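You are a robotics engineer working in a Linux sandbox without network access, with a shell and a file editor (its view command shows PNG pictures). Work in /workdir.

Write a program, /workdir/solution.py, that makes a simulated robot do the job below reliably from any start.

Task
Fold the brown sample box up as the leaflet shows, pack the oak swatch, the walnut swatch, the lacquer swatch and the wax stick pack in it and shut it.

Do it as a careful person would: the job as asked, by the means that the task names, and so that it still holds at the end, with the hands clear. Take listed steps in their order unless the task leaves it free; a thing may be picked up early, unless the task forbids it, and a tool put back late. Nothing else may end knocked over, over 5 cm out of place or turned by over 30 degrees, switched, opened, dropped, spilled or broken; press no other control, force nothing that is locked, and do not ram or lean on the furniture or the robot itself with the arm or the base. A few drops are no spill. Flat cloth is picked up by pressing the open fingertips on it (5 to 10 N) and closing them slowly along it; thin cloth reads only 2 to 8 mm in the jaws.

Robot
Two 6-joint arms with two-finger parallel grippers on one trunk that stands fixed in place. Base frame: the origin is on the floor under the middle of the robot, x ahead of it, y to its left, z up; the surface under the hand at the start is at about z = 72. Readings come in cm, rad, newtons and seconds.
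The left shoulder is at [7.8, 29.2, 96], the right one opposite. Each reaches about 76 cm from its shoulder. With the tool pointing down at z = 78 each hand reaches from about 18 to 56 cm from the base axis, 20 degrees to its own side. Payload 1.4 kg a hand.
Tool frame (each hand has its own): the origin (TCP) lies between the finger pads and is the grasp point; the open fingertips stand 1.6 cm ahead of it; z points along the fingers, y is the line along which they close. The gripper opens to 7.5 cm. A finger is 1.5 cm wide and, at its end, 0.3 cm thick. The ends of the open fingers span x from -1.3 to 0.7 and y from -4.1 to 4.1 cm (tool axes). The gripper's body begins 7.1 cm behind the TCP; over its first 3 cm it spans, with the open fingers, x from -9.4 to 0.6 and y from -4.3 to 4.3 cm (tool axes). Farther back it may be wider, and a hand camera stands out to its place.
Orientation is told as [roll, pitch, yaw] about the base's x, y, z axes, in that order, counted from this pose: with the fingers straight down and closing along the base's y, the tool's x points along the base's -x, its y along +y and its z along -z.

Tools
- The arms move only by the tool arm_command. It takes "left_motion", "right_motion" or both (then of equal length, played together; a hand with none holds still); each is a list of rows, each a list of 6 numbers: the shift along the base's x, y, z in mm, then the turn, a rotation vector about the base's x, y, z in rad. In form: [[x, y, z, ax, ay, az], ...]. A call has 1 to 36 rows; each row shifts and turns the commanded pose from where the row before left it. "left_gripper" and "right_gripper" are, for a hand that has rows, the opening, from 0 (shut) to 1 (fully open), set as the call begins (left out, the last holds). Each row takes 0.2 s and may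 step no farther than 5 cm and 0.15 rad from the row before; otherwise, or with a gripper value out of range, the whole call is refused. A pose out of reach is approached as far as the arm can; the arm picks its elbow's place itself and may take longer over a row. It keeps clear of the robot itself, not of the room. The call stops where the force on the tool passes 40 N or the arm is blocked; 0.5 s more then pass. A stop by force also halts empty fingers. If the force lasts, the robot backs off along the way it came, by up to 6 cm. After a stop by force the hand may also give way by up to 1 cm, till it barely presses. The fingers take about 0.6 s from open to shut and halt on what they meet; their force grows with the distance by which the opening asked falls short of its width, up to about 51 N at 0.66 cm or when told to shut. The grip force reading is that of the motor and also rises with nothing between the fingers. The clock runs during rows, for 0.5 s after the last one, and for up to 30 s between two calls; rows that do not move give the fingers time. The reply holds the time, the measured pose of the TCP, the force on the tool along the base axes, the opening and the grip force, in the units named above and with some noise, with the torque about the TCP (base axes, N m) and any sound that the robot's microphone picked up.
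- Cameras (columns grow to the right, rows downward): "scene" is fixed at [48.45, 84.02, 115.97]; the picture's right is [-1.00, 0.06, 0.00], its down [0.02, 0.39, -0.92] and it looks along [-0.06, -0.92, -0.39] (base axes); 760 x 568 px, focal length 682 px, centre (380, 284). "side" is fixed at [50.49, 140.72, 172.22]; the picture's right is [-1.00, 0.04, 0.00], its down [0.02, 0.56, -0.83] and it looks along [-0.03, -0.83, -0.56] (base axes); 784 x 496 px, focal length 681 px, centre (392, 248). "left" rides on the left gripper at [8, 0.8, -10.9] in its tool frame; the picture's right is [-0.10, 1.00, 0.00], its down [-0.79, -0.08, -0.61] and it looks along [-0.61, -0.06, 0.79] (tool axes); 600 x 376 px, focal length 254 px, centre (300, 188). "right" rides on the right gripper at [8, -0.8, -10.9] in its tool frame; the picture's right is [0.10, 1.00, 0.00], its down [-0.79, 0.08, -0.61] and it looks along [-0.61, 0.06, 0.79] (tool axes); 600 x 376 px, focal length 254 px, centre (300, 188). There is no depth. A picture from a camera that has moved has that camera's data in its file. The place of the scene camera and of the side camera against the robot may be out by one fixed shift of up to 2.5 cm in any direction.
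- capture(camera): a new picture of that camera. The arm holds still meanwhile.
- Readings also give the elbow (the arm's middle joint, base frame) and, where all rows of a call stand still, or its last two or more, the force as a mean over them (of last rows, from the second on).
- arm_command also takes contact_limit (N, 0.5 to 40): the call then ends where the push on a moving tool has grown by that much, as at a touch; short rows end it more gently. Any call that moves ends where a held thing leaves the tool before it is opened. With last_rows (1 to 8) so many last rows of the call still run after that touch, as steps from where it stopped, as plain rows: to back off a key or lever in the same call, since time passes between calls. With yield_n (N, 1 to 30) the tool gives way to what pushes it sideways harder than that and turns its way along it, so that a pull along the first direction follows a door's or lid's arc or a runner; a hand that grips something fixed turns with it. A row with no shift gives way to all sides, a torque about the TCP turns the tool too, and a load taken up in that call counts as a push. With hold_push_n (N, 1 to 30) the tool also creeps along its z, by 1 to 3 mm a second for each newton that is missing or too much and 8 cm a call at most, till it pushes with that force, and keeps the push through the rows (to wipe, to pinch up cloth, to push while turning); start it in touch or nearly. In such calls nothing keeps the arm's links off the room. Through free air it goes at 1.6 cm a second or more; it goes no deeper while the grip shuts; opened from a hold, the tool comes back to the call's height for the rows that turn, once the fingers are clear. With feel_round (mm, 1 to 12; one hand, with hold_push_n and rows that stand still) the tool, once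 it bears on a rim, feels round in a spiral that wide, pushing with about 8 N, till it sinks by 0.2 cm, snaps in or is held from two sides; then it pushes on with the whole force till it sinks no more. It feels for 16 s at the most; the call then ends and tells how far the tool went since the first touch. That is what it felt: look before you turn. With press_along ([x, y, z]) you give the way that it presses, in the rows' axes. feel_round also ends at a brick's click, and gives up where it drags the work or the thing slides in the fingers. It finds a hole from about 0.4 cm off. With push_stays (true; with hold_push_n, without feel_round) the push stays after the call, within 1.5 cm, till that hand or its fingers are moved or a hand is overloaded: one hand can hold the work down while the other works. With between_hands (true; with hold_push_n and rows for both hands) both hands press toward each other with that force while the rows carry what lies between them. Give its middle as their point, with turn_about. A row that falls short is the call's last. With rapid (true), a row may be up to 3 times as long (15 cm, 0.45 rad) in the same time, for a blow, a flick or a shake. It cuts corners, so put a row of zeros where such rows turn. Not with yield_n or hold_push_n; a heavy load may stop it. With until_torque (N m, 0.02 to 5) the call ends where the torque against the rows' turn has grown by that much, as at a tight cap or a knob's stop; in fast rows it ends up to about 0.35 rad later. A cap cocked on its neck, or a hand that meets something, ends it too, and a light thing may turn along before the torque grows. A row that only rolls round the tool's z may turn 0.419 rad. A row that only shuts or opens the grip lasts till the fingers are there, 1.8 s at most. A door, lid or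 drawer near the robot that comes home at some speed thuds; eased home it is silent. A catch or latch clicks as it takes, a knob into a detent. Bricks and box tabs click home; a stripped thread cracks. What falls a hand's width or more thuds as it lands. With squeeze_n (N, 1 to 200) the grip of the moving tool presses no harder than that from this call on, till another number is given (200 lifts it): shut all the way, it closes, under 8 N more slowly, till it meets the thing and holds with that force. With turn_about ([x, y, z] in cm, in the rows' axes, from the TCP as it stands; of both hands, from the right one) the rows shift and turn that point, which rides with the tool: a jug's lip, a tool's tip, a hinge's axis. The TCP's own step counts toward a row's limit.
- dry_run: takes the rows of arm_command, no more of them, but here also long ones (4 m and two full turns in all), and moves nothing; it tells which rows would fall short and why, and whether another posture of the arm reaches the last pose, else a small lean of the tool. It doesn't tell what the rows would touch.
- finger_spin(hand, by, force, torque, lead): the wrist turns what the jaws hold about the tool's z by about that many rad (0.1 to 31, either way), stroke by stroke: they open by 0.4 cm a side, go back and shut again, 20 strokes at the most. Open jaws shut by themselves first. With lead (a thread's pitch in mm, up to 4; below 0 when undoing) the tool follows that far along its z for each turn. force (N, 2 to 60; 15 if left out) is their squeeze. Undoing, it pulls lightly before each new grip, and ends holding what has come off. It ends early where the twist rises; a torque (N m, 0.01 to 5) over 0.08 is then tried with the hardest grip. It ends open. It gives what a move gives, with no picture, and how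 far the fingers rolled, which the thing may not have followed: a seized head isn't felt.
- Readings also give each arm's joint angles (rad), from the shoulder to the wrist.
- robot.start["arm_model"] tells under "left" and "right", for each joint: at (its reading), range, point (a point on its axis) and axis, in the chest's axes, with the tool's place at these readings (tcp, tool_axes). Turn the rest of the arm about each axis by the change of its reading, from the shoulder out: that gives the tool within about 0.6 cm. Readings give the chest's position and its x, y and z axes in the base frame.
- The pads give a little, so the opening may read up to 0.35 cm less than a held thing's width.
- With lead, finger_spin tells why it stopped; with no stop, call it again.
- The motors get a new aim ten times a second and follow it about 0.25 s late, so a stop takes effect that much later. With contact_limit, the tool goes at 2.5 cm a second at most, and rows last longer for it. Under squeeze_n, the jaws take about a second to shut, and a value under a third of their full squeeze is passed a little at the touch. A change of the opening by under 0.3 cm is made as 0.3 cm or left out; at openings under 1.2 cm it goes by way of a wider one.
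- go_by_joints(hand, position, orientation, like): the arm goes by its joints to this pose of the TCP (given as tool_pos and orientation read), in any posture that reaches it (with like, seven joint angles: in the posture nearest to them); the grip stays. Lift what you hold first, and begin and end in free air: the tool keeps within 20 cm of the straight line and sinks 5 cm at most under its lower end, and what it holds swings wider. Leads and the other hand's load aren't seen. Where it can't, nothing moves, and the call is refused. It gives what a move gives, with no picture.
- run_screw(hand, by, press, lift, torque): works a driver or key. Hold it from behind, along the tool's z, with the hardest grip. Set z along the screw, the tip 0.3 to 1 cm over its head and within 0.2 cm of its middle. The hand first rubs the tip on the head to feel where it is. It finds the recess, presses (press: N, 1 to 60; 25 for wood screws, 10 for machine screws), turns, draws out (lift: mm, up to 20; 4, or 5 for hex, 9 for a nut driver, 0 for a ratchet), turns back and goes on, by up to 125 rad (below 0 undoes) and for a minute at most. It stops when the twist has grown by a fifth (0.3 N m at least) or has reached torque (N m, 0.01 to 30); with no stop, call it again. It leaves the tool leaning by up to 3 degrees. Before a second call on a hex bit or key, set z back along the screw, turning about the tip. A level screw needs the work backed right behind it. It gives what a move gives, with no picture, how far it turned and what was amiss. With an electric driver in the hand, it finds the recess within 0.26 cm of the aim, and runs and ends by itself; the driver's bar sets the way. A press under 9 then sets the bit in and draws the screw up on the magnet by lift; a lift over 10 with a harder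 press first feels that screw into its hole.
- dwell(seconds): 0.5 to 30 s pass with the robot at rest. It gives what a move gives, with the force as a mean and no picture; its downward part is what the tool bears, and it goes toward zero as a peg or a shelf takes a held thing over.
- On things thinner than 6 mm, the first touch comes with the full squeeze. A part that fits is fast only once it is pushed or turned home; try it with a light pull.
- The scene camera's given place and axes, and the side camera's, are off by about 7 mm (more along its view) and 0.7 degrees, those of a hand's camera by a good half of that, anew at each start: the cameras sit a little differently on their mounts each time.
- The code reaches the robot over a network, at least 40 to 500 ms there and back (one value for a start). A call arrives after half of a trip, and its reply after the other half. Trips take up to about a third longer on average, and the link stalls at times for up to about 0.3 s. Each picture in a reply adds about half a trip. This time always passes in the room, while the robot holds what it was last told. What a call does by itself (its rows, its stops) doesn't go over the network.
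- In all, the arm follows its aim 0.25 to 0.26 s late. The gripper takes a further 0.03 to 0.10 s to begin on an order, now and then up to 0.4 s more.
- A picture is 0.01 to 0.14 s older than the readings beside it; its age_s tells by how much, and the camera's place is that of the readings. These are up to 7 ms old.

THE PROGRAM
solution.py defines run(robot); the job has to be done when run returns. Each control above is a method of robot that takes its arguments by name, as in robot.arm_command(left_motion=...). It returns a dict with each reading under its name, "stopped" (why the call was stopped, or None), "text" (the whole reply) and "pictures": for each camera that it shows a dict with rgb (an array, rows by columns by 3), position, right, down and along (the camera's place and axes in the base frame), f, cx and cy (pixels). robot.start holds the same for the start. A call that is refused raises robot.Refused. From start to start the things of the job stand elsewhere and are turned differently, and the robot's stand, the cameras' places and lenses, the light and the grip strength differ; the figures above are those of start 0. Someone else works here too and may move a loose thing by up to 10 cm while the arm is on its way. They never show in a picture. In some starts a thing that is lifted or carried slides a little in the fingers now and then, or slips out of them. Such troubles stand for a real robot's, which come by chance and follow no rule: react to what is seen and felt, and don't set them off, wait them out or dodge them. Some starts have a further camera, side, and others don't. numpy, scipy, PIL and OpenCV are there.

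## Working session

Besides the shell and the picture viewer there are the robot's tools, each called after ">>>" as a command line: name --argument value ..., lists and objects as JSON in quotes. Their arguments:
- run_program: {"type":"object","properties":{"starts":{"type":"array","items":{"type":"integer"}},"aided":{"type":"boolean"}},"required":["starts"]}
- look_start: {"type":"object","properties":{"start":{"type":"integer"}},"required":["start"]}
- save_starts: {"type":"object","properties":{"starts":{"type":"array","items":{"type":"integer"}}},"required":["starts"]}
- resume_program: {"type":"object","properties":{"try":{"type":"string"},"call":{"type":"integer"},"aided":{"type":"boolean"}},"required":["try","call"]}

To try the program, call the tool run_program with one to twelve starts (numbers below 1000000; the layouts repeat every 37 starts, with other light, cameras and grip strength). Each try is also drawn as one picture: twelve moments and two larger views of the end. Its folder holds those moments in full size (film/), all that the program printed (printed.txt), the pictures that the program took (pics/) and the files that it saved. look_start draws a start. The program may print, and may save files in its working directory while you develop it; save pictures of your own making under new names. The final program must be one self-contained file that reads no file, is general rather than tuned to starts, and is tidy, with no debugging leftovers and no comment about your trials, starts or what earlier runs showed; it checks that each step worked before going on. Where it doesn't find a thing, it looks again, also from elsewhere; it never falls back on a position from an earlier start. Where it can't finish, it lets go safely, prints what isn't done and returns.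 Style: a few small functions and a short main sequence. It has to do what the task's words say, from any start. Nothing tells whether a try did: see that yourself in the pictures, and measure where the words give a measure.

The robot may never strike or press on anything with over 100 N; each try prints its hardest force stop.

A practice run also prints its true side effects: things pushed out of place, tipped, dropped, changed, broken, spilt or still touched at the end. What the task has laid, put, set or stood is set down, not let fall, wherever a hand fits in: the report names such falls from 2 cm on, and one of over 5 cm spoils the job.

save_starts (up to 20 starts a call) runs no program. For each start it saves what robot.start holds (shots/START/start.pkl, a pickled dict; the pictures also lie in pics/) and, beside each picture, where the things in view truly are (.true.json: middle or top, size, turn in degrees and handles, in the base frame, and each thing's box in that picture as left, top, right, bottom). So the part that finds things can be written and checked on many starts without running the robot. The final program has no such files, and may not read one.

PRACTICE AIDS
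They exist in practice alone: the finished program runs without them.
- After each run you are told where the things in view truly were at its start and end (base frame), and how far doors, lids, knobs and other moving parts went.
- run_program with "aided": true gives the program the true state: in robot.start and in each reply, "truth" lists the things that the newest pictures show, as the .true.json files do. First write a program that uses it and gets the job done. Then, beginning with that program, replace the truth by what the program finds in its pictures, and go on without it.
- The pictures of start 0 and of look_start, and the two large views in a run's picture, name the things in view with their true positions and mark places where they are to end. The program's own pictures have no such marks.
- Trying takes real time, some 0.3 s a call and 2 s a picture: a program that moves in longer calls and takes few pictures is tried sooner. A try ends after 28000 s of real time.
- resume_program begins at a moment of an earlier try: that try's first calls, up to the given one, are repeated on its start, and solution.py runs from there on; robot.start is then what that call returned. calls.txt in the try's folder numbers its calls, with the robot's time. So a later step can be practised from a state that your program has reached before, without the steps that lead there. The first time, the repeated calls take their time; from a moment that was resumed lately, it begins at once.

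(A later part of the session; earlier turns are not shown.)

```bash
cd /workdir; for s in 39 40 41 42 49 51 54 59 63 66 67 71; do echo "== $s"; grep -e FAILED -e "roll failed" -e STOP runs/072_start$s/log.txt | cut -c1-125 | sed 's/!!! FAILED//' | awk 'NR<=9'; done
```

```text
== 39
STOP 459 stopped in row 3 (left hand): the held thing left the tool; the commanded pose is now the measured one
STOP 461 stopped in row 3 (left hand): the held thing left the tool; the commanded pose is now the measured one
STOP 463 stopped in row 2 (left hand): the held thing left the tool; the commanded pose is now the measured one
STOP 473 stopped in row 14 (left hand): the arm was blocked; the commanded pose is now the measured one
 747 pack lacquer swatch the lacquer swatch is not where it was
 763 pack lacquer swatch the lacquer swatch is not where it was
 779 pack lacquer swatch the lacquer swatch is not where it was
 795 pack lacquer swatch the lacquer swatch is not where it was
 811 pack lacquer swatch the lacquer swatch is not where it was
== 40
STOP 379 stopped in row 20 (right hand): the arm was blocked (upper arm on the other arm); the commanded pose is now the meas
 381 fold_front a pose was out of reach
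STOP 406 stopped in row 20 (right hand): the arm was blocked (upper arm on the other arm); the commanded pose is now the meas
 408 fold_front a pose was out of reach
 435 fold_front a pose was out of reach
 446 fold_front a pose was out of reach
== 41
  roll failed
STOP 374 stopped in row 3 (left hand): the held thing left the tool; the commanded pose is now the measured one
STOP 376 stopped in row 2 (left hand): the held thing left the tool; the commanded pose is now the measured one
 631 pack oak swatch the oak swatch was moved
 691 pack walnut swatch the walnut swatch is out of reach
 713 pack walnut swatch the walnut swatch is not where it was
 733 pack walnut swatch a pose was out of reach
STOP 736 stopped in row 4 (left hand): the arm was blocked; the commanded pose is now the measured one
 755 pack walnut swatch the walnut swatch is not where it was
== 42
STOP 160 stopped in row 1 (right hand): the arm was blocked (hand on something outside); the commanded pose is now the measur
STOP 419 stopped in row 2 (left hand): the held thing left the tool; the commanded pose is now the measured one
STOP 420 stopped in row 7 (right hand): the force on the tool passed its limit at 40 N (the readings are from after the stop)
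 420 fold_front stopped in row 7 (right hand): the force on the tool passed its limit at 40 N (the readings are fro
== 49
 361 fold_front the inner wall does not go over the ears
 378 fold_front the hands cannot reach the inner
STOP 458 stopped in row 12 (right hand): the arm was blocked (hand on something outside); the commanded pose is now the measu
 677 raise_lid a pose was out of reach
STOP 727 stopped in row 3 (right hand): the held thing left the tool; the commanded pose is now the measured one
 737 raise_lid the lid does not stay up
== 51
STOP 38 stopped in row 8 (left hand): the force on the tool passed its limit at 40 N (the readings are from after the stop); 
STOP 89 stopped (right hand): the force on the tool passed its limit at 40 N (the readings are from after the stop); the comm
STOP 103 stopped in row 10 (right hand): the force on the tool passed its limit at 40 N (the readings are from after the stop
STOP 411 stopped in row 3 (left hand): the held thing left the tool; the commanded pose is now the measured one
== 54
STOP 363 stopped in row 3 (left hand): the held thing left the tool; the commanded pose is now the measured one
STOP 365 stopped in row 2 (left hand): the held thing left the tool; the commanded pose is now the measured one
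STOP 643 stopped in row 5 (left hand): the held thing left the tool; the commanded pose is now the measured one
 643 pack oak swatch stopped in row 5 (left hand): the held thing left the tool; the commanded pose is now the meas
 684 pack walnut swatch the walnut swatch was moved
STOP 713 stopped in row 3 (left hand): the arm was blocked; the commanded pose is now the measured one
 714 pack lacquer swatch the fingers missed the lacquer swatch
== 59
STOP 364 stopped in row 3 (left hand): the held thing left the tool; the commanded pose is now the measured one
STOP 366 stopped in row 3 (left hand): the held thing left the tool; the commanded pose is now the measured one
 796 shut_lid the lid did not stay shut
 854 shut_lid the lid did not stay shut
 912 shut_lid the lid did not stay shut
 969 shut_lid the lid did not stay shut
== 63
STOP 348 stopped in row 3 (left hand): the held thing left the tool; the commanded pose is now the measured one
STOP 350 stopped in row 2 (left hand): the held thing left the tool; the commanded pose is now the measured one
STOP 377 stopped in row 14 (left hand): the arm was blocked; the commanded pose is now the measured one
 730 shut_lid the lid did not stay shut
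 783 shut_lid the lid did not stay shut
 842 shut_lid the lid did not stay shut
 895 shut_lid the lid did not stay shut
== 66
STOP 106 stopped in row 12 (left hand): the force on the tool passed its limit at 45 N (the readings are from after the stop)
STOP 443 stopped in row 3 (left hand): the held thing left the tool; the commanded pose is now the measured one
STOP 445 stopped in row 3 (left hand): the held thing left the tool; the commanded pose is now the measured one
STOP 533 stopped in row 3 (right hand): the held thing left the tool; the commanded pose is now the measured one
  roll failed
== 67
STOP 352 stopped in row 2 (left hand): the held thing left the tool; the commanded pose is now the measured one
 641 pack wax stick pack the wax stick pack was moved
STOP 651 stopped in row 5 (left hand): the held thing left the tool; the commanded pose is now the measured one
 651 pack wax stick pack stopped in row 5 (left hand): the held thing left the tool; the commanded pose is now the 
 670 pack wax stick pack the wax stick pack was moved
 672 pack wax stick pack the wax stick pack was moved
== 71
STOP 20 stopped (right hand): the force on the tool passed its limit at 40 N (the readings are from after the stop); the comm
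STOP 369 stopped in row 2 (left hand): the held thing left the tool; the commanded pose is now the measured one
```

```bash
cd /workdir; for s in 59 63 51; do echo == $s; sed -n '/--- shut/,$p' runs/072_start$s/log.txt | grep -E "route|left off|held|off|look|horn|FAILED|trim" | head -27 | awk 'NR<6 || NR>14' | cut -c1-150 | sed 's/boxerr/be/; s/ g [0-9]* / /'; done
```

```text
== 59
look 762 l 0.71 off [0.2,0.7,-0.9] [2.5,-0.5,-3.2] be [-0.0,0.1] 0.8 back 30/33
  trim 764 [-0.02,0.06,-0.21] [0.06,0.06,0.0] [0.0,-0.3,-0.5]
  horn 766 l tip [-0.2,-7.0,4.0] w 1.2 F [-1,-1,1] front=90 be [-0.1,0.3] 0.8
  horn 768 l tip [-0.2,-6.9,3.4] w 1.51 F [1,-1,0] front=90 be [-0.1,0.3] 0.8
look 770 r 0.79 off [-0.4,-0.6,-0.9] [-3.7,2.5,1.9] be [-0.2,0.1] -0.4 back 30/33 lid 2/-0
  route 781 r tip [0.0,2.6,11.7] w 0.84 F [-1,1,1] back=90 lid=38 tuck=80 be [-0.2,0.1] -0.4
  route 782 r tip [0.0,1.8,10.1] w 0.84 F [2,1,2] back=90 lid=50 tuck=80 be [-0.2,0.1] -0.4
  route 783 r tip [0.1,1.1,8.8] w 0.84 F [-1,0,3] back=90 lid=58 tuck=80 be [-0.2,0.1] -0.4
  route 784 r tip [0.2,0.9,7.6] w 0.81 F [-1,1,4] back=90 lid=67 tuck=93 be [-0.2,0.1] -0.4
  route 786 r tip [0.2,1.0,7.3] w 0.81 F [-1,3,14] back=90 lid=68 tuck=96 be [-0.2,0.1] -0.4
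  route 788 r tip [0.3,1.3,5.3] w 0.78 F [-1,1,13] back=88 lid=88 tuck=107 be [-0.1,0.1] -0.4
  left off 789 l tip [-0.2,-10.5,10.7] w 3.19 F [-1,1,1] back=88 lid=88 tuck=107 be [-0.1,0.1] -0.4
  route 790 r tip [0.3,1.4,5.1] w 0.76 F [-1,0,16] back=88 lid=88 wingR=100 tuck=107 wingL=96 be [-0.1,0.1] -0.4
  held 791 r tip [0.3,1.4,5.1] w 0.76 F [-1,0,17] back=88 lid=88 tuck=107 be [-0.1,0.1] -0.4
  off 792 r tip [1.7,6.4,15.8] w 0.84 F [1,-1,-2] back=56 lid=56 tuck=80 be [-0.1,0.1] -0.4
  second look 0.55
look 795 r 0.85 off [-0.4,-0.5,-1.0] [-3.7,2.7,1.9] be [-0.3,-0.9] -0.4 lid 48/62 back 59/56
!!! FAILED 796 shut_lid the lid did not stay shut
== 63
look 697 l 0.8 off [0.2,-0.1,-0.2] [-1.4,0.3,3.0] be [0.1,-0.1] -1.1 back 26/28
  trim 699 [-0.2,0.01,-0.26] [-0.05,-0.0,0.02] [-0.1,-0.5,-0.2]
  horn 701 l tip [-0.1,-7.0,3.9] w 1.2 F [-1,0,1] front=89 be [0.1,0.2] -1.1
  horn 703 l tip [-0.2,-6.9,3.4] w 1.41 F [0,0,1] front=89 be [0.1,0.2] -1.1
look 705 r 0.86 off [-0.3,0.1,-0.5] [-3.0,1.5,-2.6] be [0.2,0.3] -1.1 back 26/28 lid 0/-1
  route 720 r tip [0.0,2.2,11.1] w 0.82 F [0,0,2] back=90 lid=42 tuck=79 be [0.2,0.3] -0.1 tilt 1
  route 721 r tip [0.0,1.4,9.5] w 0.82 F [-1,0,2] back=90 lid=53 tuck=79 be [0.2,0.3] -0.1
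  route 722 r tip [0.1,1.0,8.5] w 0.8 F [0,0,4] back=90 lid=60 tuck=84 be [0.2,0.3] -0.1
  route 723 r tip [0.0,0.7,7.6] w 0.8 F [0,4,9] back=90 lid=67 tuck=92 be [0.2,0.3] -0.1
  route 725 r tip [0.1,0.9,5.4] w 0.8 F [0,1,8] back=90 lid=86 tuck=110 be [0.2,0.2] -0.1
  left off 726 l tip [-0.1,-10.6,10.6] w 2.39 F [0,1,0] back=90 lid=86 tuck=110 be [0.2,0.2] -0.1
  route 727 r tip [0.1,1.0,5.2] w 0.73 F [0,1,19] back=90 lid=86 wingR=102 tuck=111 wingL=96 be [0.2,0.2] -0.1
  held 728 r tip [0.1,1.0,5.1] w 0.73 F [-1,0,17] back=90 lid=86 tuck=120 be [0.2,0.2] -0.1
  off 729 r tip [1.6,6.0,15.2] w 0.82 F [0,0,-1] back=58 lid=56 tuck=79 be [0.2,0.2] -0.1
look 730 r 0.84 off [-0.2,0.2,-0.5] [-3.0,2.3,-2.6] be [-0.1,-0.3] 0.2 lid 51/56 back 62/58
!!! FAILED 730 shut_lid the lid did not stay shut
look 750 l 0.79 off [0.4,-0.4,-0.1] [-0.9,-0.2,3.0] be [0.3,-0.3] -0.3 back 48/52 lid 57/52
  trim 752 [0.09,-0.25,-0.41] [-0.03,-0.05,-0.08] [0.3,-0.8,-0.1]
== 51
  second look 0.56
look 732 l 0.84 off [0.1,0.4,-0.8] [1.1,3.4,3.7] be [0.3,-0.2] -1.3 back 33/34
  trim 735 [0.01,0.22,-0.2] [0.05,0.13,0.03] [0.2,-0.3,-0.1]
  horn 737 l tip [-0.0,-7.0,4.1] w 1.18 F [0,0,1] front=89 be [0.3,-0.3] -1.3
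  horn 739 l tip [-0.1,-6.9,3.3] w 1.56 F [0,0,1] front=89 be [0.3,-0.4] -1.3
  route 752 r tip [0.2,3.6,12.6] w 1.03 F [0,0,3] lid=29 tuck=78 be [0.1,-0.5] -1.4 tilt 1
  route 753 r tip [0.1,2.3,11.0] w 1.03 F [0,1,2] back=90 lid=42 tuck=78 be [0.1,-0.5] -1.4 tilt 1
  route 754 r tip [0.1,1.4,9.3] w 1.03 F [0,0,2] back=90 lid=54 tuck=78 be [0.1,-0.5] -1.4
  route 755 r tip [0.1,1.0,8.4] w 1.03 F [-1,1,6] back=90 lid=61 tuck=86 be [0.1,-0.5] -1.4
  route 756 r tip [0.1,0.7,7.5] w 0.99 F [1,3,11] back=90 lid=68 tuck=95 be [0.1,-0.5] -1.4
  route 758 r tip [0.1,0.8,5.6] w 0.99 F [0,2,10] back=90 lid=86 tuck=111 be [0.1,-0.5] -1.4
  left off 759 l tip [-0.0,-10.6,10.7] w 2.43 F [-2,2,0] back=90 lid=86 tuck=110 be [0.0,-0.6] -0.4
  route 760 r tip [0.2,0.8,5.4] w 0.95 F [1,1,22] back=90 wingR=103 lid=86 tuck=111 wingL=102 be [0.0,-0.6] -0.4
  held 761 r tip [0.2,0.7,5.2] w 0.95 F [1,0,18] back=91 lid=87 tuck=124 be [0.0,-0.6] -0.4
  off 762 r tip [1.9,6.3,15.1] w 1.03 F [1,0,0] back=86 lid=83 tuck=92 be [0.0,-0.6] -0.4
look 763 r 0.85 off [0.0,-0.4,-0.1] [-1.4,-1.8,-1.0] be [-0.3,-1.5] 0.1 lid 86/83 back 88/86
```

```bash
cd /workdir; ls; wc -l src/*.py; ls runs | tail -20; cat dev/mk2; cat dev/x19.py; cat dev/hooks.py
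```

```text
__pycache__
cp.pkl
dev
pics
runs
shots
solution.py
src
start0
    92 src/a_base.py
   148 src/b_model.py
   217 src/c_view.py
   267 src/c_wfind.py
   125 src/d_kin.py
   361 src/e_cell.py
   130 src/e_survey.py
   602 src/f_fold.py
   147 src/g_lid.py
   203 src/h_items.py
   111 src/i_main.py
  2403 total
071_start17
071_start22
071_start26
071_start29
071_start3
071_start34
071_start4
071_start6
072_start39
072_start40
072_start41
072_start42
072_start49
072_start51
072_start54
072_start59
072_start63
072_start66
072_start67
072_start71
#!/usr/bin/env python3
# mk2 experiment.py [checkpoint.pkl]
import sys,glob,base64,zlib,py_compile
s=''.join(open(f).read() for f in sorted(glob.glob('/workdir/src/[a-y]_*.py')))+open('/workdir/dev/hooks.py').read()+open(sys.argv[1]).read()
s+='\nBLOB=%r\n'%(base64.b64encode(zlib.compress(open(sys.argv[2],'rb').read())).decode() if len(sys.argv)>2 else None)
open('/workdir/solution.py','w').write(s); py_compile.compile('/workdir/solution.py',doraise=True)
def job(robot):
    real_run(robot)
import pickle, os, time
LOG = open('log.txt', 'w')
TRUTH = {}
SHORT = {'right side':'sideR','left side':'sideL','right front ear':'fearR','left front ear':'fearL','right back ear':'bearR','left back ear':'bearL',
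         'front wall':'front','wall top':'top','inner wall':'inner','back wall':'back','lid':'lid','lid flap':'tuck','right lid wing':'wingR','left lid wing':'wingL'}
def fmt(x):
    if isinstance(x,(np.ndarray,float)): return str(np.round(x,2).tolist()).replace(' ','')
    return x
def note(*a):
    print(*map(fmt,a),file=LOG,flush=True)
class Spy:
    """wraps the robot: counts calls, keeps truth, logs odd text"""
    def __init__(s,robot): s.r=robot; s.start=robot.start; s.Refused=robot.Refused; s.n=0; s.take(robot.start); s.hist=[]
    def take(s,r):
        for l in r['text'].split('\n'):
            if l.strip() and not l.startswith(('t:','left_','right_','chest','taken','left joints','right joints','stopped in','stops so')): note('TXT',s.n,l[:260])
        for t in r.get('truth',[]):
            n=t['name'].replace('brown sample box ',''); TRUTH[SHORT.get(n,n.replace('brown sample ',''))]=dict(t,call=s.n)
        return r
    def __getattr__(s,name):
        f=getattr(s.r,name)
        def call(**kw):
            if CELLS: CPS[s.n]=snapshot(CELLS[-1],{})
            r=f(**kw); s.n+=1; s.take(r)
            if r.get('stopped'): note('STOP',s.n,r['stopped'])
            s.hist.append((s.n,name,kw,{k:v for k,v in r.items() if k not in('pictures','truth')}))
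            return r
        return call
def true_angles(fresh=None):
    a={k:t['now'] for k,t in TRUTH.items() if k in NAMES and (fresh is None or t['call']>=fresh)}
    if 'inner' in a: a['inner']+=TRUTH['top']['now'] if 'top' in TRUTH else 0
    return a
def angs(d): return ' '.join('%s=%.0f'%(k,v) for k,v in d.items() if abs(v)>1.5 and (k[:4]!='bear' or len(d)<3))
def box_error(cell):
    b=TRUTH.get('box')
    if not b: return ''
    t=TRUTH.get('inside')
    c=vec(*b['centre'])
    return 'boxerr %s %.1f%s'%(fmt(((c-cell.origin)@cell.turn)[:2].round(1)),wrap(b['yaw']-np.degrees(np.arctan2(cell.turn[1,0],cell.turn[0,0]))),' tilt %s'%b['tilt'] if b.get('tilt') else '')
LOOKS=[]
HAZ=True
def looked(hand,view,counts):
    c=hand.cell; ta=true_angles(); before,slid,unsure,n,tip=view.dev
    note('look',n,hand.name[0],float(counts),'off',hand.offset.round(1),np.degrees(rotvec(hand.twist)).round(1),box_error(c),*['%s %.0f/%s'%(k,c.angles[k],'%.0f'%ta[k] if k in ta else '?') for k in unsure])
    LOOKS.append(dict(n=n,hand=hand.name,rgb=view.rgb,f=view.f,centre=view.centre,eye=view.eye,axes=view.axes,before=before,tip=tip,slid=slid,unsure=unsure,angles=dict(c.angles),truth=ta))
CHEAT=True
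def cheat(cell,unsure):
    if CHEAT: cell.angles.update(true_angles(cell.robot.n))
def where(hand,tag='',*names):
    c=hand.cell; ta=true_angles(c.robot.n)
    note(' ',tag,c.robot.n,hand.name[0],'tip',hand.pose[0].round(1),'w',hand.width,'g',round(float(hand.reading('grasp_force'))),'F',hand.force.round().astype(int),angs({k:v for k,v in ta.items() if not names or k in names}),box_error(c))
def truebox(cell):
    b=TRUTH['box']; cell.origin=vec(*b['centre'][:2],72); cell.turn=turn_z(b['yaw'])
CELLS=[]; CPS={}
_init=Cell.__init__
def _cell_init(self,robot): _init(self,robot); CELLS.append(self)
Cell.__init__=_cell_init
def snapshot(cell,extra):
    return pickle.dumps(dict(cell={k:v for k,v in vars(cell).items() if k not in HANDS+('robot','reply','table')},hands={h:{k:(vars(v) if k=='arm' else v) for k,v in vars(getattr(cell,h)).items() if k!='cell'} for h in HANDS},
               reply={k:v for k,v in cell.reply.items() if k not in('pictures','truth','text','arm_model')},truth=dict(TRUTH),n=cell.robot.n,extra=extra))
def checkpoint(cell,tag,**extra):
    open('cp_%s.pkl'%tag,'wb').write(snapshot(cell,extra)); note('CHECKPOINT',tag,'call',cell.robot.n)
def restore(robot,blob):
    import base64,zlib
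    st=pickle.loads(zlib.decompress(base64.b64decode(blob))); cell=Cell.__new__(Cell); cell.margin=.04; cell.stations=[]; cell.clicks=0; cell.doubts={}; cell.locked={}; cell.tried=Counter(); cell.table,cell.items,cell.packed,cell.just_surveyed=Table(),{},{},False; vars(cell).update(st['cell']); TRUTH.update(st['truth'])
    cell.robot=robot; cell.reply=st['reply']; robot.n=st['n']
    for h in HANDS:
        hand=Hand.__new__(Hand); vars(hand).update(st['hands'][h]); arm=Kinematics.__new__(Kinematics); vars(arm).update(hand.arm); hand.arm=arm; hand.cell=cell; setattr(cell,h,hand)
    cell.extra=st['extra']; CELLS.append(cell)
    if 'table' in st: cell.table.free,cell.table.clear=(t.astype(float) for t in st['table']); cell.table.fixed=np.clip(6*(1.5-cell.table.clear),0,28); cell.note_item(None,None)
    return cell
real_run=run
def print(*a,file=None,**k):
    import builtins
    builtins.print(*a,file=file,**k)
    if file is None and a and str(a[0]).startswith(("Stopped","The box is")): note("FINISHED" if "Stopped" not in a[0] else "GAVE UP",*a)
def run(robot):
    import traceback
    robot=Spy(robot)
    try: job(robot)
    except Exception: note(traceback.format_exc()[-900:])
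    note('END',angs(true_angles()))
    if CELLS: CPS[robot.n]=snapshot(CELLS[-1],{}); CPS['table']=[t.astype('f2') for t in (CELLS[-1].table.free,CELLS[-1].table.clear)]
    pickle.dump(CPS,open('cps.pkl','wb')); pickle.dump(LOOKS,open('looks.pkl','wb')); pickle.dump(robot.hist,open('hist.pkl','wb'))
def truth_item(cell,name):
    t,b=TRUTH.get(name),TRUTH.get('box')
    return '' if not t or not b else '%s %.0f'%(fmt(((vec(*t['centre'])-b['centre'])@turn_z(b['yaw'])).round(1)),wrap(t['yaw']-b['yaw'],180))
```

```bash
cd /workdir; cat src/g_lid.py src/h_items.py src/i_main.py
```

```text
# ---- The lid ----

RAISING = ((0, 0), (12, 3), (28, 6), (44, 8), (60, 9), (76, 10))


def raising_route(angles, name, along, tilt, side, last_tilt):
    """A wing, held lightly by its faces so that it can pivot there, draws the lid and the back wall up."""
    flap = Flap(angles, name)
    route = [(approach(flap, along, tilt, side)[0], 3, np.zeros(3))]
    for back, lid in RAISING:
        tip = Flap({**angles, "back": back, "lid": lid}, name).at(flap.now, 0.55 * flap.length, along)
        axes = flap.axes(flap.now, tilt + (last_tilt - tilt) * back / RAISING[-1][0], side)
        route.append(((tip, axes), 0, 1.5 * Flap(angles, "back").way(back + 90) * (back > 0)))
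    return route


def plan_raise(cell):
    for (tilt, last_tilt), name, hand, along, side in product(
            ((15, -35), (0, -35), (-15, -42), (30, -35), (-30, -50)), ("wingR", "wingL"), (cell.right, cell.left), (1.5, -0.5), (1, -1)):
        route = raising_route(cell.angles, name, along, tilt, side, last_tilt)
        if can_follow(hand, route) and not any(hand_meets(pose, 3, card_points({**cell.angles, "back": back, "lid": lid}, [name]))
                                               for (pose, _, _), (back, lid) in zip(route[1:], RAISING)):
            hold = hold_beside(cell.other(hand), [(0, -1), (-4, -1), (4, -1)], hand.room([pose for pose, _, _ in route], 3))
            if hold:
                return hand, name, (along, tilt, side, last_tilt), hold


def raise_lid(cell):
    """Crease the back wall, so that the fingers fit behind the lid."""
    if cell.angles["back"] + cell.angles["lid"] > 24:
        return
    hand, name, how, hold = arrange(cell, [partial(plan_raise, cell)], "lid")
    note("--- raise", hand.name, name, *how, *hold)  # dev
    hold_down(cell.other(hand), hold)
    take_flap(hand, name, *how[:3], squeeze=16)
    route = raising_route(cell.angles, name, *how)
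    follow(hand, route[2:], "back lid " + name, step=1.2, turn=0.07)
    cell.wait(30)
    where(hand, "held", "back", "lid", name)  # dev
    hand.move([route[-2][0], route[-3][0]], step=1.2, turn=0.07, settle=1)
    cell.angles.update(back=35, lid=1)
    hand.move([hand.aim], 3, settle=1)
    hand.back_off(5.5)
    hand.park()
    cell.other(hand).back_off(7)
    inspect(cell, 10, "back", "lid", name)
    if cell.angles["back"] + cell.angles["lid"] <= 24:
        raise Failed("the lid does not stay up")


def on_lid(back, lid, axes, radius, push=0):
    """The fingertips at the lid's outside; while it still lies back, the fingers' flank is at its far edge."""
    flap = Flap({**dict.fromkeys(HINGES, 0), "back": back}, "lid")
    tip = flap.at(lid, flap.length, 0, -0.4) + 3 * axes[:, 2] if back + lid < 75 else flap.at(lid, radius, 0, -0.4)
    return finger_pose(tip + 0.3 * Y, axes, 0.9, -Y), 0.9, (22 / radius + push) * flap.way(lid + 90)


def shutting_route(angles, lean, toward, turn):
    """The hand goes behind the lid and lays it over until the tuck flap is inside the front wall."""
    axes = tool_axes(leaning(heading(toward), lean), heading(turn))
    route = [on_lid(angles["back"] + (88 - angles["back"]) * share, angles["lid"] + (10 - angles["lid"]) * share, axes, 11.5)
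             for share in np.linspace(0, 1, 6)]
    route += [on_lid(89, lid, axes, radius, push) for lid, radius, push in (
        (20, 10, 0), (32, 9, 0), (45, 8.3, 0), (57, 8, 0), (66, 8, 2), (74, 8, 5), (82, 8, 8), (88, 8, 11))]
    tip, over = route[0][0][0] + 3 * Y, vec(1, 1, max(13, card_points(angles)[:, 2].max() - 2))
    return [((spot, axes), 0.9, np.zeros(3)) for spot in (over, tip - 7 * axes[:, 2], tip)] + route


def horn_path(axes):
    """The fingers, leaning forward, come down astride the front wall; the back of the inner one is a shoehorn."""
    return [(vec(0, -7.1, 4.0) - back * axes[:, 2], axes) for back in (8, 3.5, 0)]


def plan_shut(cell):
    horns = (tool_axes(leaning(-Y, 28), heading(turn)) for turn in (0, 180))
    horn = next((axes for axes in horns if cell.left.reaches(horn_path(axes), 3.4)), None)
    for how in product((30, 24), (90, 75), (0, -12, 12)):
        route = shutting_route(cell.angles, *how)
        if horn is not None and can_follow(cell.right, route + [(route[-1][0], 0.9, -18 * Z)]):
            return how, horn


def set_horn(hand, axes):
    """Grip the front wall; the opening tells how deep the fingers are."""
    path = horn_path(axes)
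    hand.travel(path[0], 3.4)
    hand.look(0.4, back=6)
    hand.move(path[1:2], step=1.5)
    hand.trim()
    tip = path[2][0]
    for _ in range(3):
        hand.move([(tip, axes)], 3.4, step=1.2, settle=1)
        hand.move([(tip, axes)], 0, squeeze_n=14, settle=6)
        where(hand, "horn", "front")  # dev
        if 1.25 < hand.width < 1.8:
            return
        tip = tip + np.clip((hand.width - 1.5) / 0.47, -0.9, 0.9) * Z
    raise Failed("the fingers do not sit on the front wall")


def lay_lid(hand, holder, how, horn):
    """Lay the lid over; its tuck flap slides down the holder's finger, which then makes way. Returns the pose on the lid."""
    hand.travel(*shutting_route(hand.cell.angles, *how)[0][:2])
    hand.look(0.3, back=6, lid=6)
    route = shutting_route(hand.cell.angles, *how)
    hand.travel(*route[1][:2])
    hand.move([route[2][0]])
    hand.trim(0.3)
    follow(hand, route[3:-2], "back lid tuck", step=1.0, settle=1)
    hand.cell.angles.update(back=54, lid=45)
    for width, goal in ((2.4, route[-2]), (3.2, route[-1])):
        holder.move([holder.aim], width, settle=2)
        follow(hand, [goal], "back lid tuck", step=1.0, settle=1)
        if hand.pose[0][2] < 5.8:
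            break
    if hand.pose[0][2] > 6.8:
        raise Failed("the tuck flap does not go in")
    holder.move(horn_path(horn)[1::-1], step=1)
    where(holder, "left off", "back", "lid", "tuck")  # dev
    return route[-1][0]


def is_shut(cell):
    return cell.angles["back"] + cell.angles["lid"] > 170


def shut_lid(cell):
    if is_shut(cell):
        return
    how, horn = arrange(cell, [partial(plan_shut, cell)], "lid")
    note("--- shut", *how, horn[:, 2], horn[:, 0])  # dev
    hand, holder = cell.right, cell.left
    hand.park()
    set_horn(holder, horn)
    over, axes = lay_lid(hand, holder, how, horn)
    follow(hand, [((over, axes), 0.9, -18 * Z)], "back lid tuck wingR wingL", step=0.8, settle=1)
    cell.wait(30)
    where(hand, "held", "back", "lid", "tuck")  # dev
    hand.move([(over, axes), (over - 12 * axes[:, 2], axes)], step=1)
    where(hand, "off", "back", "lid", "tuck")  # dev
    ajar = dict(cell.angles)
    cell.angles.update(back=90, lid=90, tuck=88)
    with suppress(Lost):
        if len(look_inside(cell, hand.look(1, lid=10, back=4))) == len(ITEMS) and is_shut(cell):
            return
    cell.angles = ajar
    raise Failed("the lid did not stay shut")
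# ---- The items ----
# A grip is (turn from the item's x axis toward which the hand leans, lean, camera side, shift toward the near end).

GRIPS = [(turn, lean, side, 0) for lean, side in ((12, 1), (22, 1), (0, 1), (30, 1), (36, 1), (42, 1), (12, -1), (22, -1))
         for turn in (90, 270, 0, 180)]
FAR_GRIPS = [(turn + sign * skew, lean, 1, short) for lean, skew, short in (
    (46, 0, 1.2), (46, 14, 1.2), (48, 0, 2.1), (48, 26, 0.8), (51, 0, 2.3), (51, 14, 1.8), (53, 0, 2.6), (53, 16, 2.3))
    for turn in (90, 270, 0, 180) for sign in ((1, -1) if skew else (1,))]
PLACES_IN_BOX = [vec(x, y, CARD) for y in (3.3, -2.6) for x in (-3.2, 3.2)]


def gripping(place, grip, lift=0.0):
    """The pose that holds an item which lies at this place, or this far above it."""
    (spot, yaw), (turn, lean, side, short) = place, grip
    toward = heading(yaw + turn)
    height = 0.35 + lean / 120 + max(lean - 48, 0) / 9
    return spot + (height + lift) * Z + (short - lean / 60) * toward, tool_axes(leaning(toward, lean), side * toward)


def held_width(name, grip):
    return ITEMS[name][abs(wrap(grip[0], 180)) < 45]


def item_points(name, place):
    return np.mgrid[-0.5:0.51:0.125, -0.5:0.51:0.125, 0.5:1.1:0.5].reshape(3, -1).T * ITEMS[name] @ turn_z(place[1]).T + place[0]


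def can_work_at(hand, place, grip, width, solid):
    path = [gripping(place, grip, lift) for lift in (0, 3, 7)]
    return hand.reaches(path, width) and not any(hand_meets(pose, width, solid, 0.2 if grip[1] < 48 else -0.2) for pose in path)


def plan_carry(cell, name, goals, grips=GRIPS):
    """A hand, a grip, and a few of the goals (lists of places, the best first) that suit both ends of the way."""
    solid = np.concatenate([card_points(cell.angles, ["floor"])] + [item_points(*packed) for packed in cell.packed.items()]
                           + [item_points(other, cell.item(other)) for other in cell.items if other != name])
    solid = solid[solid[:, 2] > 0.6]

    def suited(hand, grip, goal):
        return next(((spot, toward - grip[0]) for spot, toward in goal if can_work_at(
            hand, (spot, toward - grip[0]), grip, held_width(name, grip) + 1.1 if spot[2] > 0.1 else 7.5, solid)), None)

    with cell.table.ignoring_items():
        ways = [(hand, grip) for grip, hand in product(grips, (cell.left, cell.right)) if can_work_at(hand, cell.item(name), grip, 7.5, solid)]
        ways.sort(key=lambda way: cell.tried[name, way[0].name, way[1]])
        for hand, grip in (way for goal, way in product(goals, ways) if suited(*way, goal)):
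            places = []
            for goal in goals:
                if len(places) < 3 and all(np.linalg.norm(goal[0][0] - spot) > 5 for spot, _ in places):
                    places += filter(None, [suited(hand, grip, goal)])
            return hand, grip, places


def sight_item(hand, name, reach):
    """Look for an item where it was, or else within a reach. Returns its place, with the height that the hand's readings give it."""
    cell, view = hand.cell, hand.view()
    spot, yaw = cell.item(name)
    *found, fill = fit_item(view, name, spot, hidden_parts(view, cell.angles), yaw)
    if fill < 0.4 or np.linalg.norm(found[0] - spot) > 4:
        found = find_item([view], cell.angles, name, spot, reach, yaw)
    note("  sight", cell.robot.n, name, found and (found[0] - spot).round(1), found and wrap(found[1] - yaw, 180), fill)  # dev
    if not found or not cell.table.near(cell.in_base(found[0])):
        raise Lost(f"the {name} is not where it was")
    found = found[0], yaw + wrap(found[1] - yaw, 180)
    cell.note_item(name, found)
    if np.linalg.norm((found[0] - spot)[:2]) > 3.5 or abs(found[1] - yaw) > 15:
        raise Moved(f"the {name} was moved")
    return found


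def close_in(hand, name, pose_at, width):
    """Bring the hand near its pose at an item, looking twice on the way. Returns the item's place."""
    def backed(place, back, up):
        tip, axes = pose_at(place)
        return tip - back * axes[:, 2] + up * Z, axes

    hand.travel(backed(hand.cell.item(name), 4.5, 3), width)
    spot, yaw = sight_item(hand, name, 14)
    hand.move([backed((spot * vec(1, 1, 0.8), yaw), 2, 1.8)], step=1.5)
    hand.trim(0.3)
    return sight_item(hand, name, 10)


def pick_up(hand, name, grip):
    place = close_in(hand, name, partial(gripping, grip=grip), 7.5)
    with suppress(FellShort):
        hand.move([gripping(place, grip, 1.8)], step=0.8)
        hand.trim(0.2)
    with suppress(FellShort):
        hand.move([gripping(place, grip, -0.1)], step=0.5, settle=1)
    hand.move([hand.aim], 0, squeeze_n=11, settle=7)
    where(hand, "picked", "-")  # dev
    note("  miss", hand.pose[0] - gripping(place, grip)[0], hand.reading("joint angles")[3])  # dev
    if not ITEMS[name][0] - 0.55 < hand.width < ITEMS[name][1] + 0.35 + abs(wrap(grip[0], 90)) / 16:
        hand.cell.tried[name, hand.name, grip] += 1
        raise Failed(f"the fingers missed the {name}")
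    hand.cell.note_item(name, None)
    tip, axes = gripping(place, grip, 4)
    hand.move([(tip - grip[3] * axes[:, 2], axes)], step=1, carrying=True)


def bring_over(hand, grip, place, into_box):
    """Bring the held item to just above a place. Returns whether nothing lies in its way there."""
    hand.travel(gripping(place, grip, 7 if into_box else 4), load=True)
    if into_box:
        with suppress(Lost):
            hand.look(0.3)
    for lift in (5.5, 2.8) if into_box else (2.8,):
        hand.move([gripping(place, grip, lift)], step=0.8, carrying=True)
        hand.trim(0.25)
    hand.move([gripping(place, grip, 0.6)], step=0.5, settle=1, carrying=True)
    where(hand, "over", "-")  # dev
    return hand.pose[0][2] < hand.aim[0][2] + 0.7


def set_down(hand, name, grip, place, into_box):
    """Lower the held item and let go; in the box's back row, first slide it on toward the back to make room."""
    width, back_row = hand.width, into_box and place[0][1] > 0
    place = place[0] + 1.3 * Y * back_row, place[1]
    hand.move([gripping(place, grip, 0.6), gripping(place, grip, -0.5)], step=0.4, settle=1, carrying=True)
    where(hand, "set", "-")  # dev
    if not hand.loaded:
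        raise Slipped(f"the {name} left the fingers")
    hand.move([gripping(place, grip, -0.1)], width + 1.2 if into_box else 7.5, settle=2, squeeze_n=200)
    place = place[0] - 0.3 * Y * back_row, place[1] + 90 * (abs(width - held_width(name, grip)) > 0.65 + abs(wrap(grip[0], 90)) / 16)
    if into_box:
        hand.cell.packed[name] = place
    else:
        hand.cell.note_item(name, place)
    tip, axes = hand.aim
    hand.move([(tip + 2.5 * Z - 0.8 * Y * into_box, axes), (tip + 7 * Z - 1.3 * Y * into_box, axes)], step=1.2)


def carry(cell, name, way, into_box):
    """Take an item to the first of its places that proves to be free."""
    hand, grip, places = way
    note("--- carry", name, hand.name, *grip, *places[0], len(places))  # dev
    cell.other(hand).park()
    pick_up(hand, name, grip)
    for place in places:
        if bring_over(hand, grip, place, into_box) or place is places[-1]:
            return set_down(hand, name, grip, place, into_box)
        note("  blocked place")  # dev
        hand.move([gripping(place, grip, 7)], step=1, carrying=True)


def plan_pack(cell, name):
    free = [spot for spot in PLACES_IN_BOX if all(np.linalg.norm(spot - other) > 3.5 for other, _ in cell.packed.values())]
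    return plan_carry(cell, name, [[(spot + shift, toward) for shift in (0, 0.3 * Y, -0.3 * X * np.sign(spot[0])) for toward in (-90, 90, 0, 180)] for spot in free])


def work_area(cell):
    """Points (base frame) that the card covers now or will cover at the stations ahead."""
    walls = card_points({**cell.angles, **SQUARE})[::7]
    return np.concatenate([cell.in_base(card_points(cell.angles)[::7])] + [walls @ turn_z(yaw).T + vec(*spot, TABLE) for spot, yaw in cell.stations])


def spare_places(cell, name):
    """Places on the table, the best first, that are out of the way and easy to reach; each with the way to a shoulder."""
    table, spots, found = cell.table, Table.GRID[::3, ::3].reshape(-1, 3) + TABLE * Z, []
    others = [spot for spot, _ in cell.items.values()]
    spots = spots[(table.free[table.cells(spots)] > 4.5) & (table.clear[table.cells(spots)] > 6) & (spots[:, 0] > 28)]
    room = np.minimum(cdist(spots[:, :2], work_area(cell)[:, :2]).min(1) - 7.5, cdist(spots, others).min(1) - 8.5)
    for hand in (cell.left, cell.right):
        reach = np.linalg.norm((spots - hand.arm.points[0])[:, :2], axis=1)
        cost = np.abs(reach - 47) + 0.2 * np.linalg.norm(spots - cell.items[name][0], axis=1) - 2 * np.minimum(room, 5)
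        found += [(cost[k], (spots[k] - cell.origin) @ cell.turn * vec(1, 1, 0), hand) for k in np.argsort(cost) if room[k] > 0 and reach[k] < 63][:25]
    return [(spot, bearing(hand.toward_shoulder(spot))) for _, spot, hand in sorted(found, key=lambda way: way[0])]


def plan_aside(cell, name):
    """A way to take an item to where it is out of the way and easy to take; a far one is taken by its near end."""
    goals = [[place] for place in spare_places(cell, name)]
    for grips, bend in ((GRIPS, 0.55), (FAR_GRIPS, 0.7), (FAR_GRIPS, 0.5), (FAR_GRIPS, 0.3), (FAR_GRIPS, 0.1)):
        with cell.stretching(bend):
            way = plan_carry(cell, name, goals, grips)
        if way:
            return way


def put_aside(cell, name):
    """Move an item out of the way, or else another one that hinders the hand from taking it."""
    spot = cell.item(name)[0]
    apart = {other: (other != name) * np.linalg.norm(cell.item(other)[0] - spot - 9 * cell.left.toward_shoulder(spot)) for other in cell.items}
    for moved in sorted((other for other in apart if apart[other] < 15), key=apart.get):
        way = plan_aside(cell, moved)
        if way:
            with cell.stretching(0.1):
                return carry(cell, moved, way, False)
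    raise Failed(f"the {name} is out of reach")


def pack(cell, name):
    if name in cell.packed:
        return
    if name not in cell.items:
        raise Lost(f"the {name} is not to be seen")
    for _ in range(5):
        way = plan_pack(cell, name)
        if way:
            return carry(cell, name, way, True)
        put_aside(cell, name)
    raise Failed(f"the {name} cannot be brought into the box")


# ---- The job ----

SIDE_PLACES, INNER_PLACES, WING_PLACES, TUCK_PLACES = (2, -2, 5, -5), (4.7, -4.7, 0), (1.5, 4, -0.5), (0, 3, -3, 5, -5)


def clear_way(cell):
    """Put aside the items that lie where the card is or will be."""
    for name in sorted(cell.items, key=lambda name: cell.items[name][0][0]):
        for _ in range(2):
            if name in cell.items and cdist([cell.items[name][0][:2]], work_area(cell)[:, :2]).min() < 6:
                persist(cell, put_aside, name)


def next_station(cell):
    clear_way(cell)
    (x, y), yaw = cell.stations.pop(0)
    persist(cell, steer, (x + max(6 - cell.table.free[cell.table.cells(vec(x, y))], 0), y), yaw)


def fold_up(cell, name, *how):
    persist(cell, fold_flap, name, *how, unsure=[name])


def first_side(cell):
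    """The side that can be turned farthest where the blank lies; it then serves as a handle."""
    def farthest(name, margin):
        with cell.supposing(margin=margin):
            ways = rolls(cell, Flap({**cell.angles, name: 22}, name), 0, 155, SIDE_PLACES, TILTS)
            return ways[0][0] + 30 * bool(plan_pinch(cell, name, SIDE_PLACES, 0.57)) if ways and plan_pinch(cell, name, SIDE_PLACES) else 0

    return max(SIDES, key=lambda name: (farthest(name, cell.margin), farthest(name, -0.05)))


def fold_sides(cell):
    first = first_side(cell)
    for name in sorted(SIDES, key=lambda name: name != first) + [first]:
        fold_up(cell, name, SIDE_PLACES, 85, 92)


def fold_ears(cell):
    for names in (("bearR", "bearL", "fearL"), ("fearR",)):
        next_station(cell)
        for name in names:
            persist(cell, fold_ear, name, unsure=[name])


def fold_front(cell):
    if not cell.locked:
        fold_flap(cell, "inner", INNER_PLACES, 66, 84)
        if cell.angles["front"] < 15:
            lift_front(cell)
        close_front(cell)


def fold_lid(cell):
    """Fold the lid's flaps, mend those that the work on the others has bent back, and raise the lid."""
    fold_up(cell, "wingL", WING_PLACES, 88, 95)
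    next_station(cell)
    fold_up(cell, "tuck", TUCK_PLACES, 72, 78)
    fold_up(cell, "wingR", WING_PLACES, 88, 95)
    for _ in range(3):
        persist(cell, inspect, 14, "tuck", "wingR", "wingL", "bearR", "bearL")
        seen = dict(cell.angles)
        for name in ("bearR", "bearL"):
            persist(cell, fold_ear, name, 77, unsure=[name])
        fold_up(cell, "tuck", TUCK_PLACES, 70, 78)
        for name in ("wingR", "wingL"):
            fold_up(cell, name, WING_PLACES, 85, 95)
        if cell.angles == seen:
            break
    persist(cell, raise_lid, unsure=["back", "lid"])


def pack_all(cell):
    """Pack the items; any that is then not seen in the box is sought on the table."""
    for _ in range(3):
        for name in ITEMS:
            persist(cell, pack, name, tries=6)
        unseen = {name: cell.packed.pop(name) for name in look_inside(cell, persist(cell, inspect, 0))}
        if unseen:
            recover(cell)
        cell.packed.update({name: place for name, place in unseen.items() if name not in cell.items and name not in cell.packed})
        if not cell.items:
            return
    raise Failed("the items do not stay in the box")


STEPS = {"find the box and the items": partial(persist, step=survey, tries=2),
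         "make room round the box": clear_way,
         "fold up the sides": fold_sides,
         "fold in the ears": fold_ears,
         "fold up and lock the front wall": partial(persist, step=fold_front, unsure=["front", "inner"]),
         "fold the lid's flaps": fold_lid,
         "pack the swatches and the wax stick pack": pack_all,
         "shut the lid": partial(persist, step=shut_lid, unsure=["back", "lid"])}


def run(robot):
    cell, to_do = Cell(robot), list(STEPS)
    try:
        for name, step in STEPS.items():
            step(cell)
            to_do.remove(name)
        print("The box is folded, packed and shut.")
    except (Failed, robot.Refused) as reason:
        print(f"Stopped: {reason}. Not done: {'; '.join(to_do)}.")
        let_go_safely(cell)
    with suppress(Failed):
        cell.park()
```

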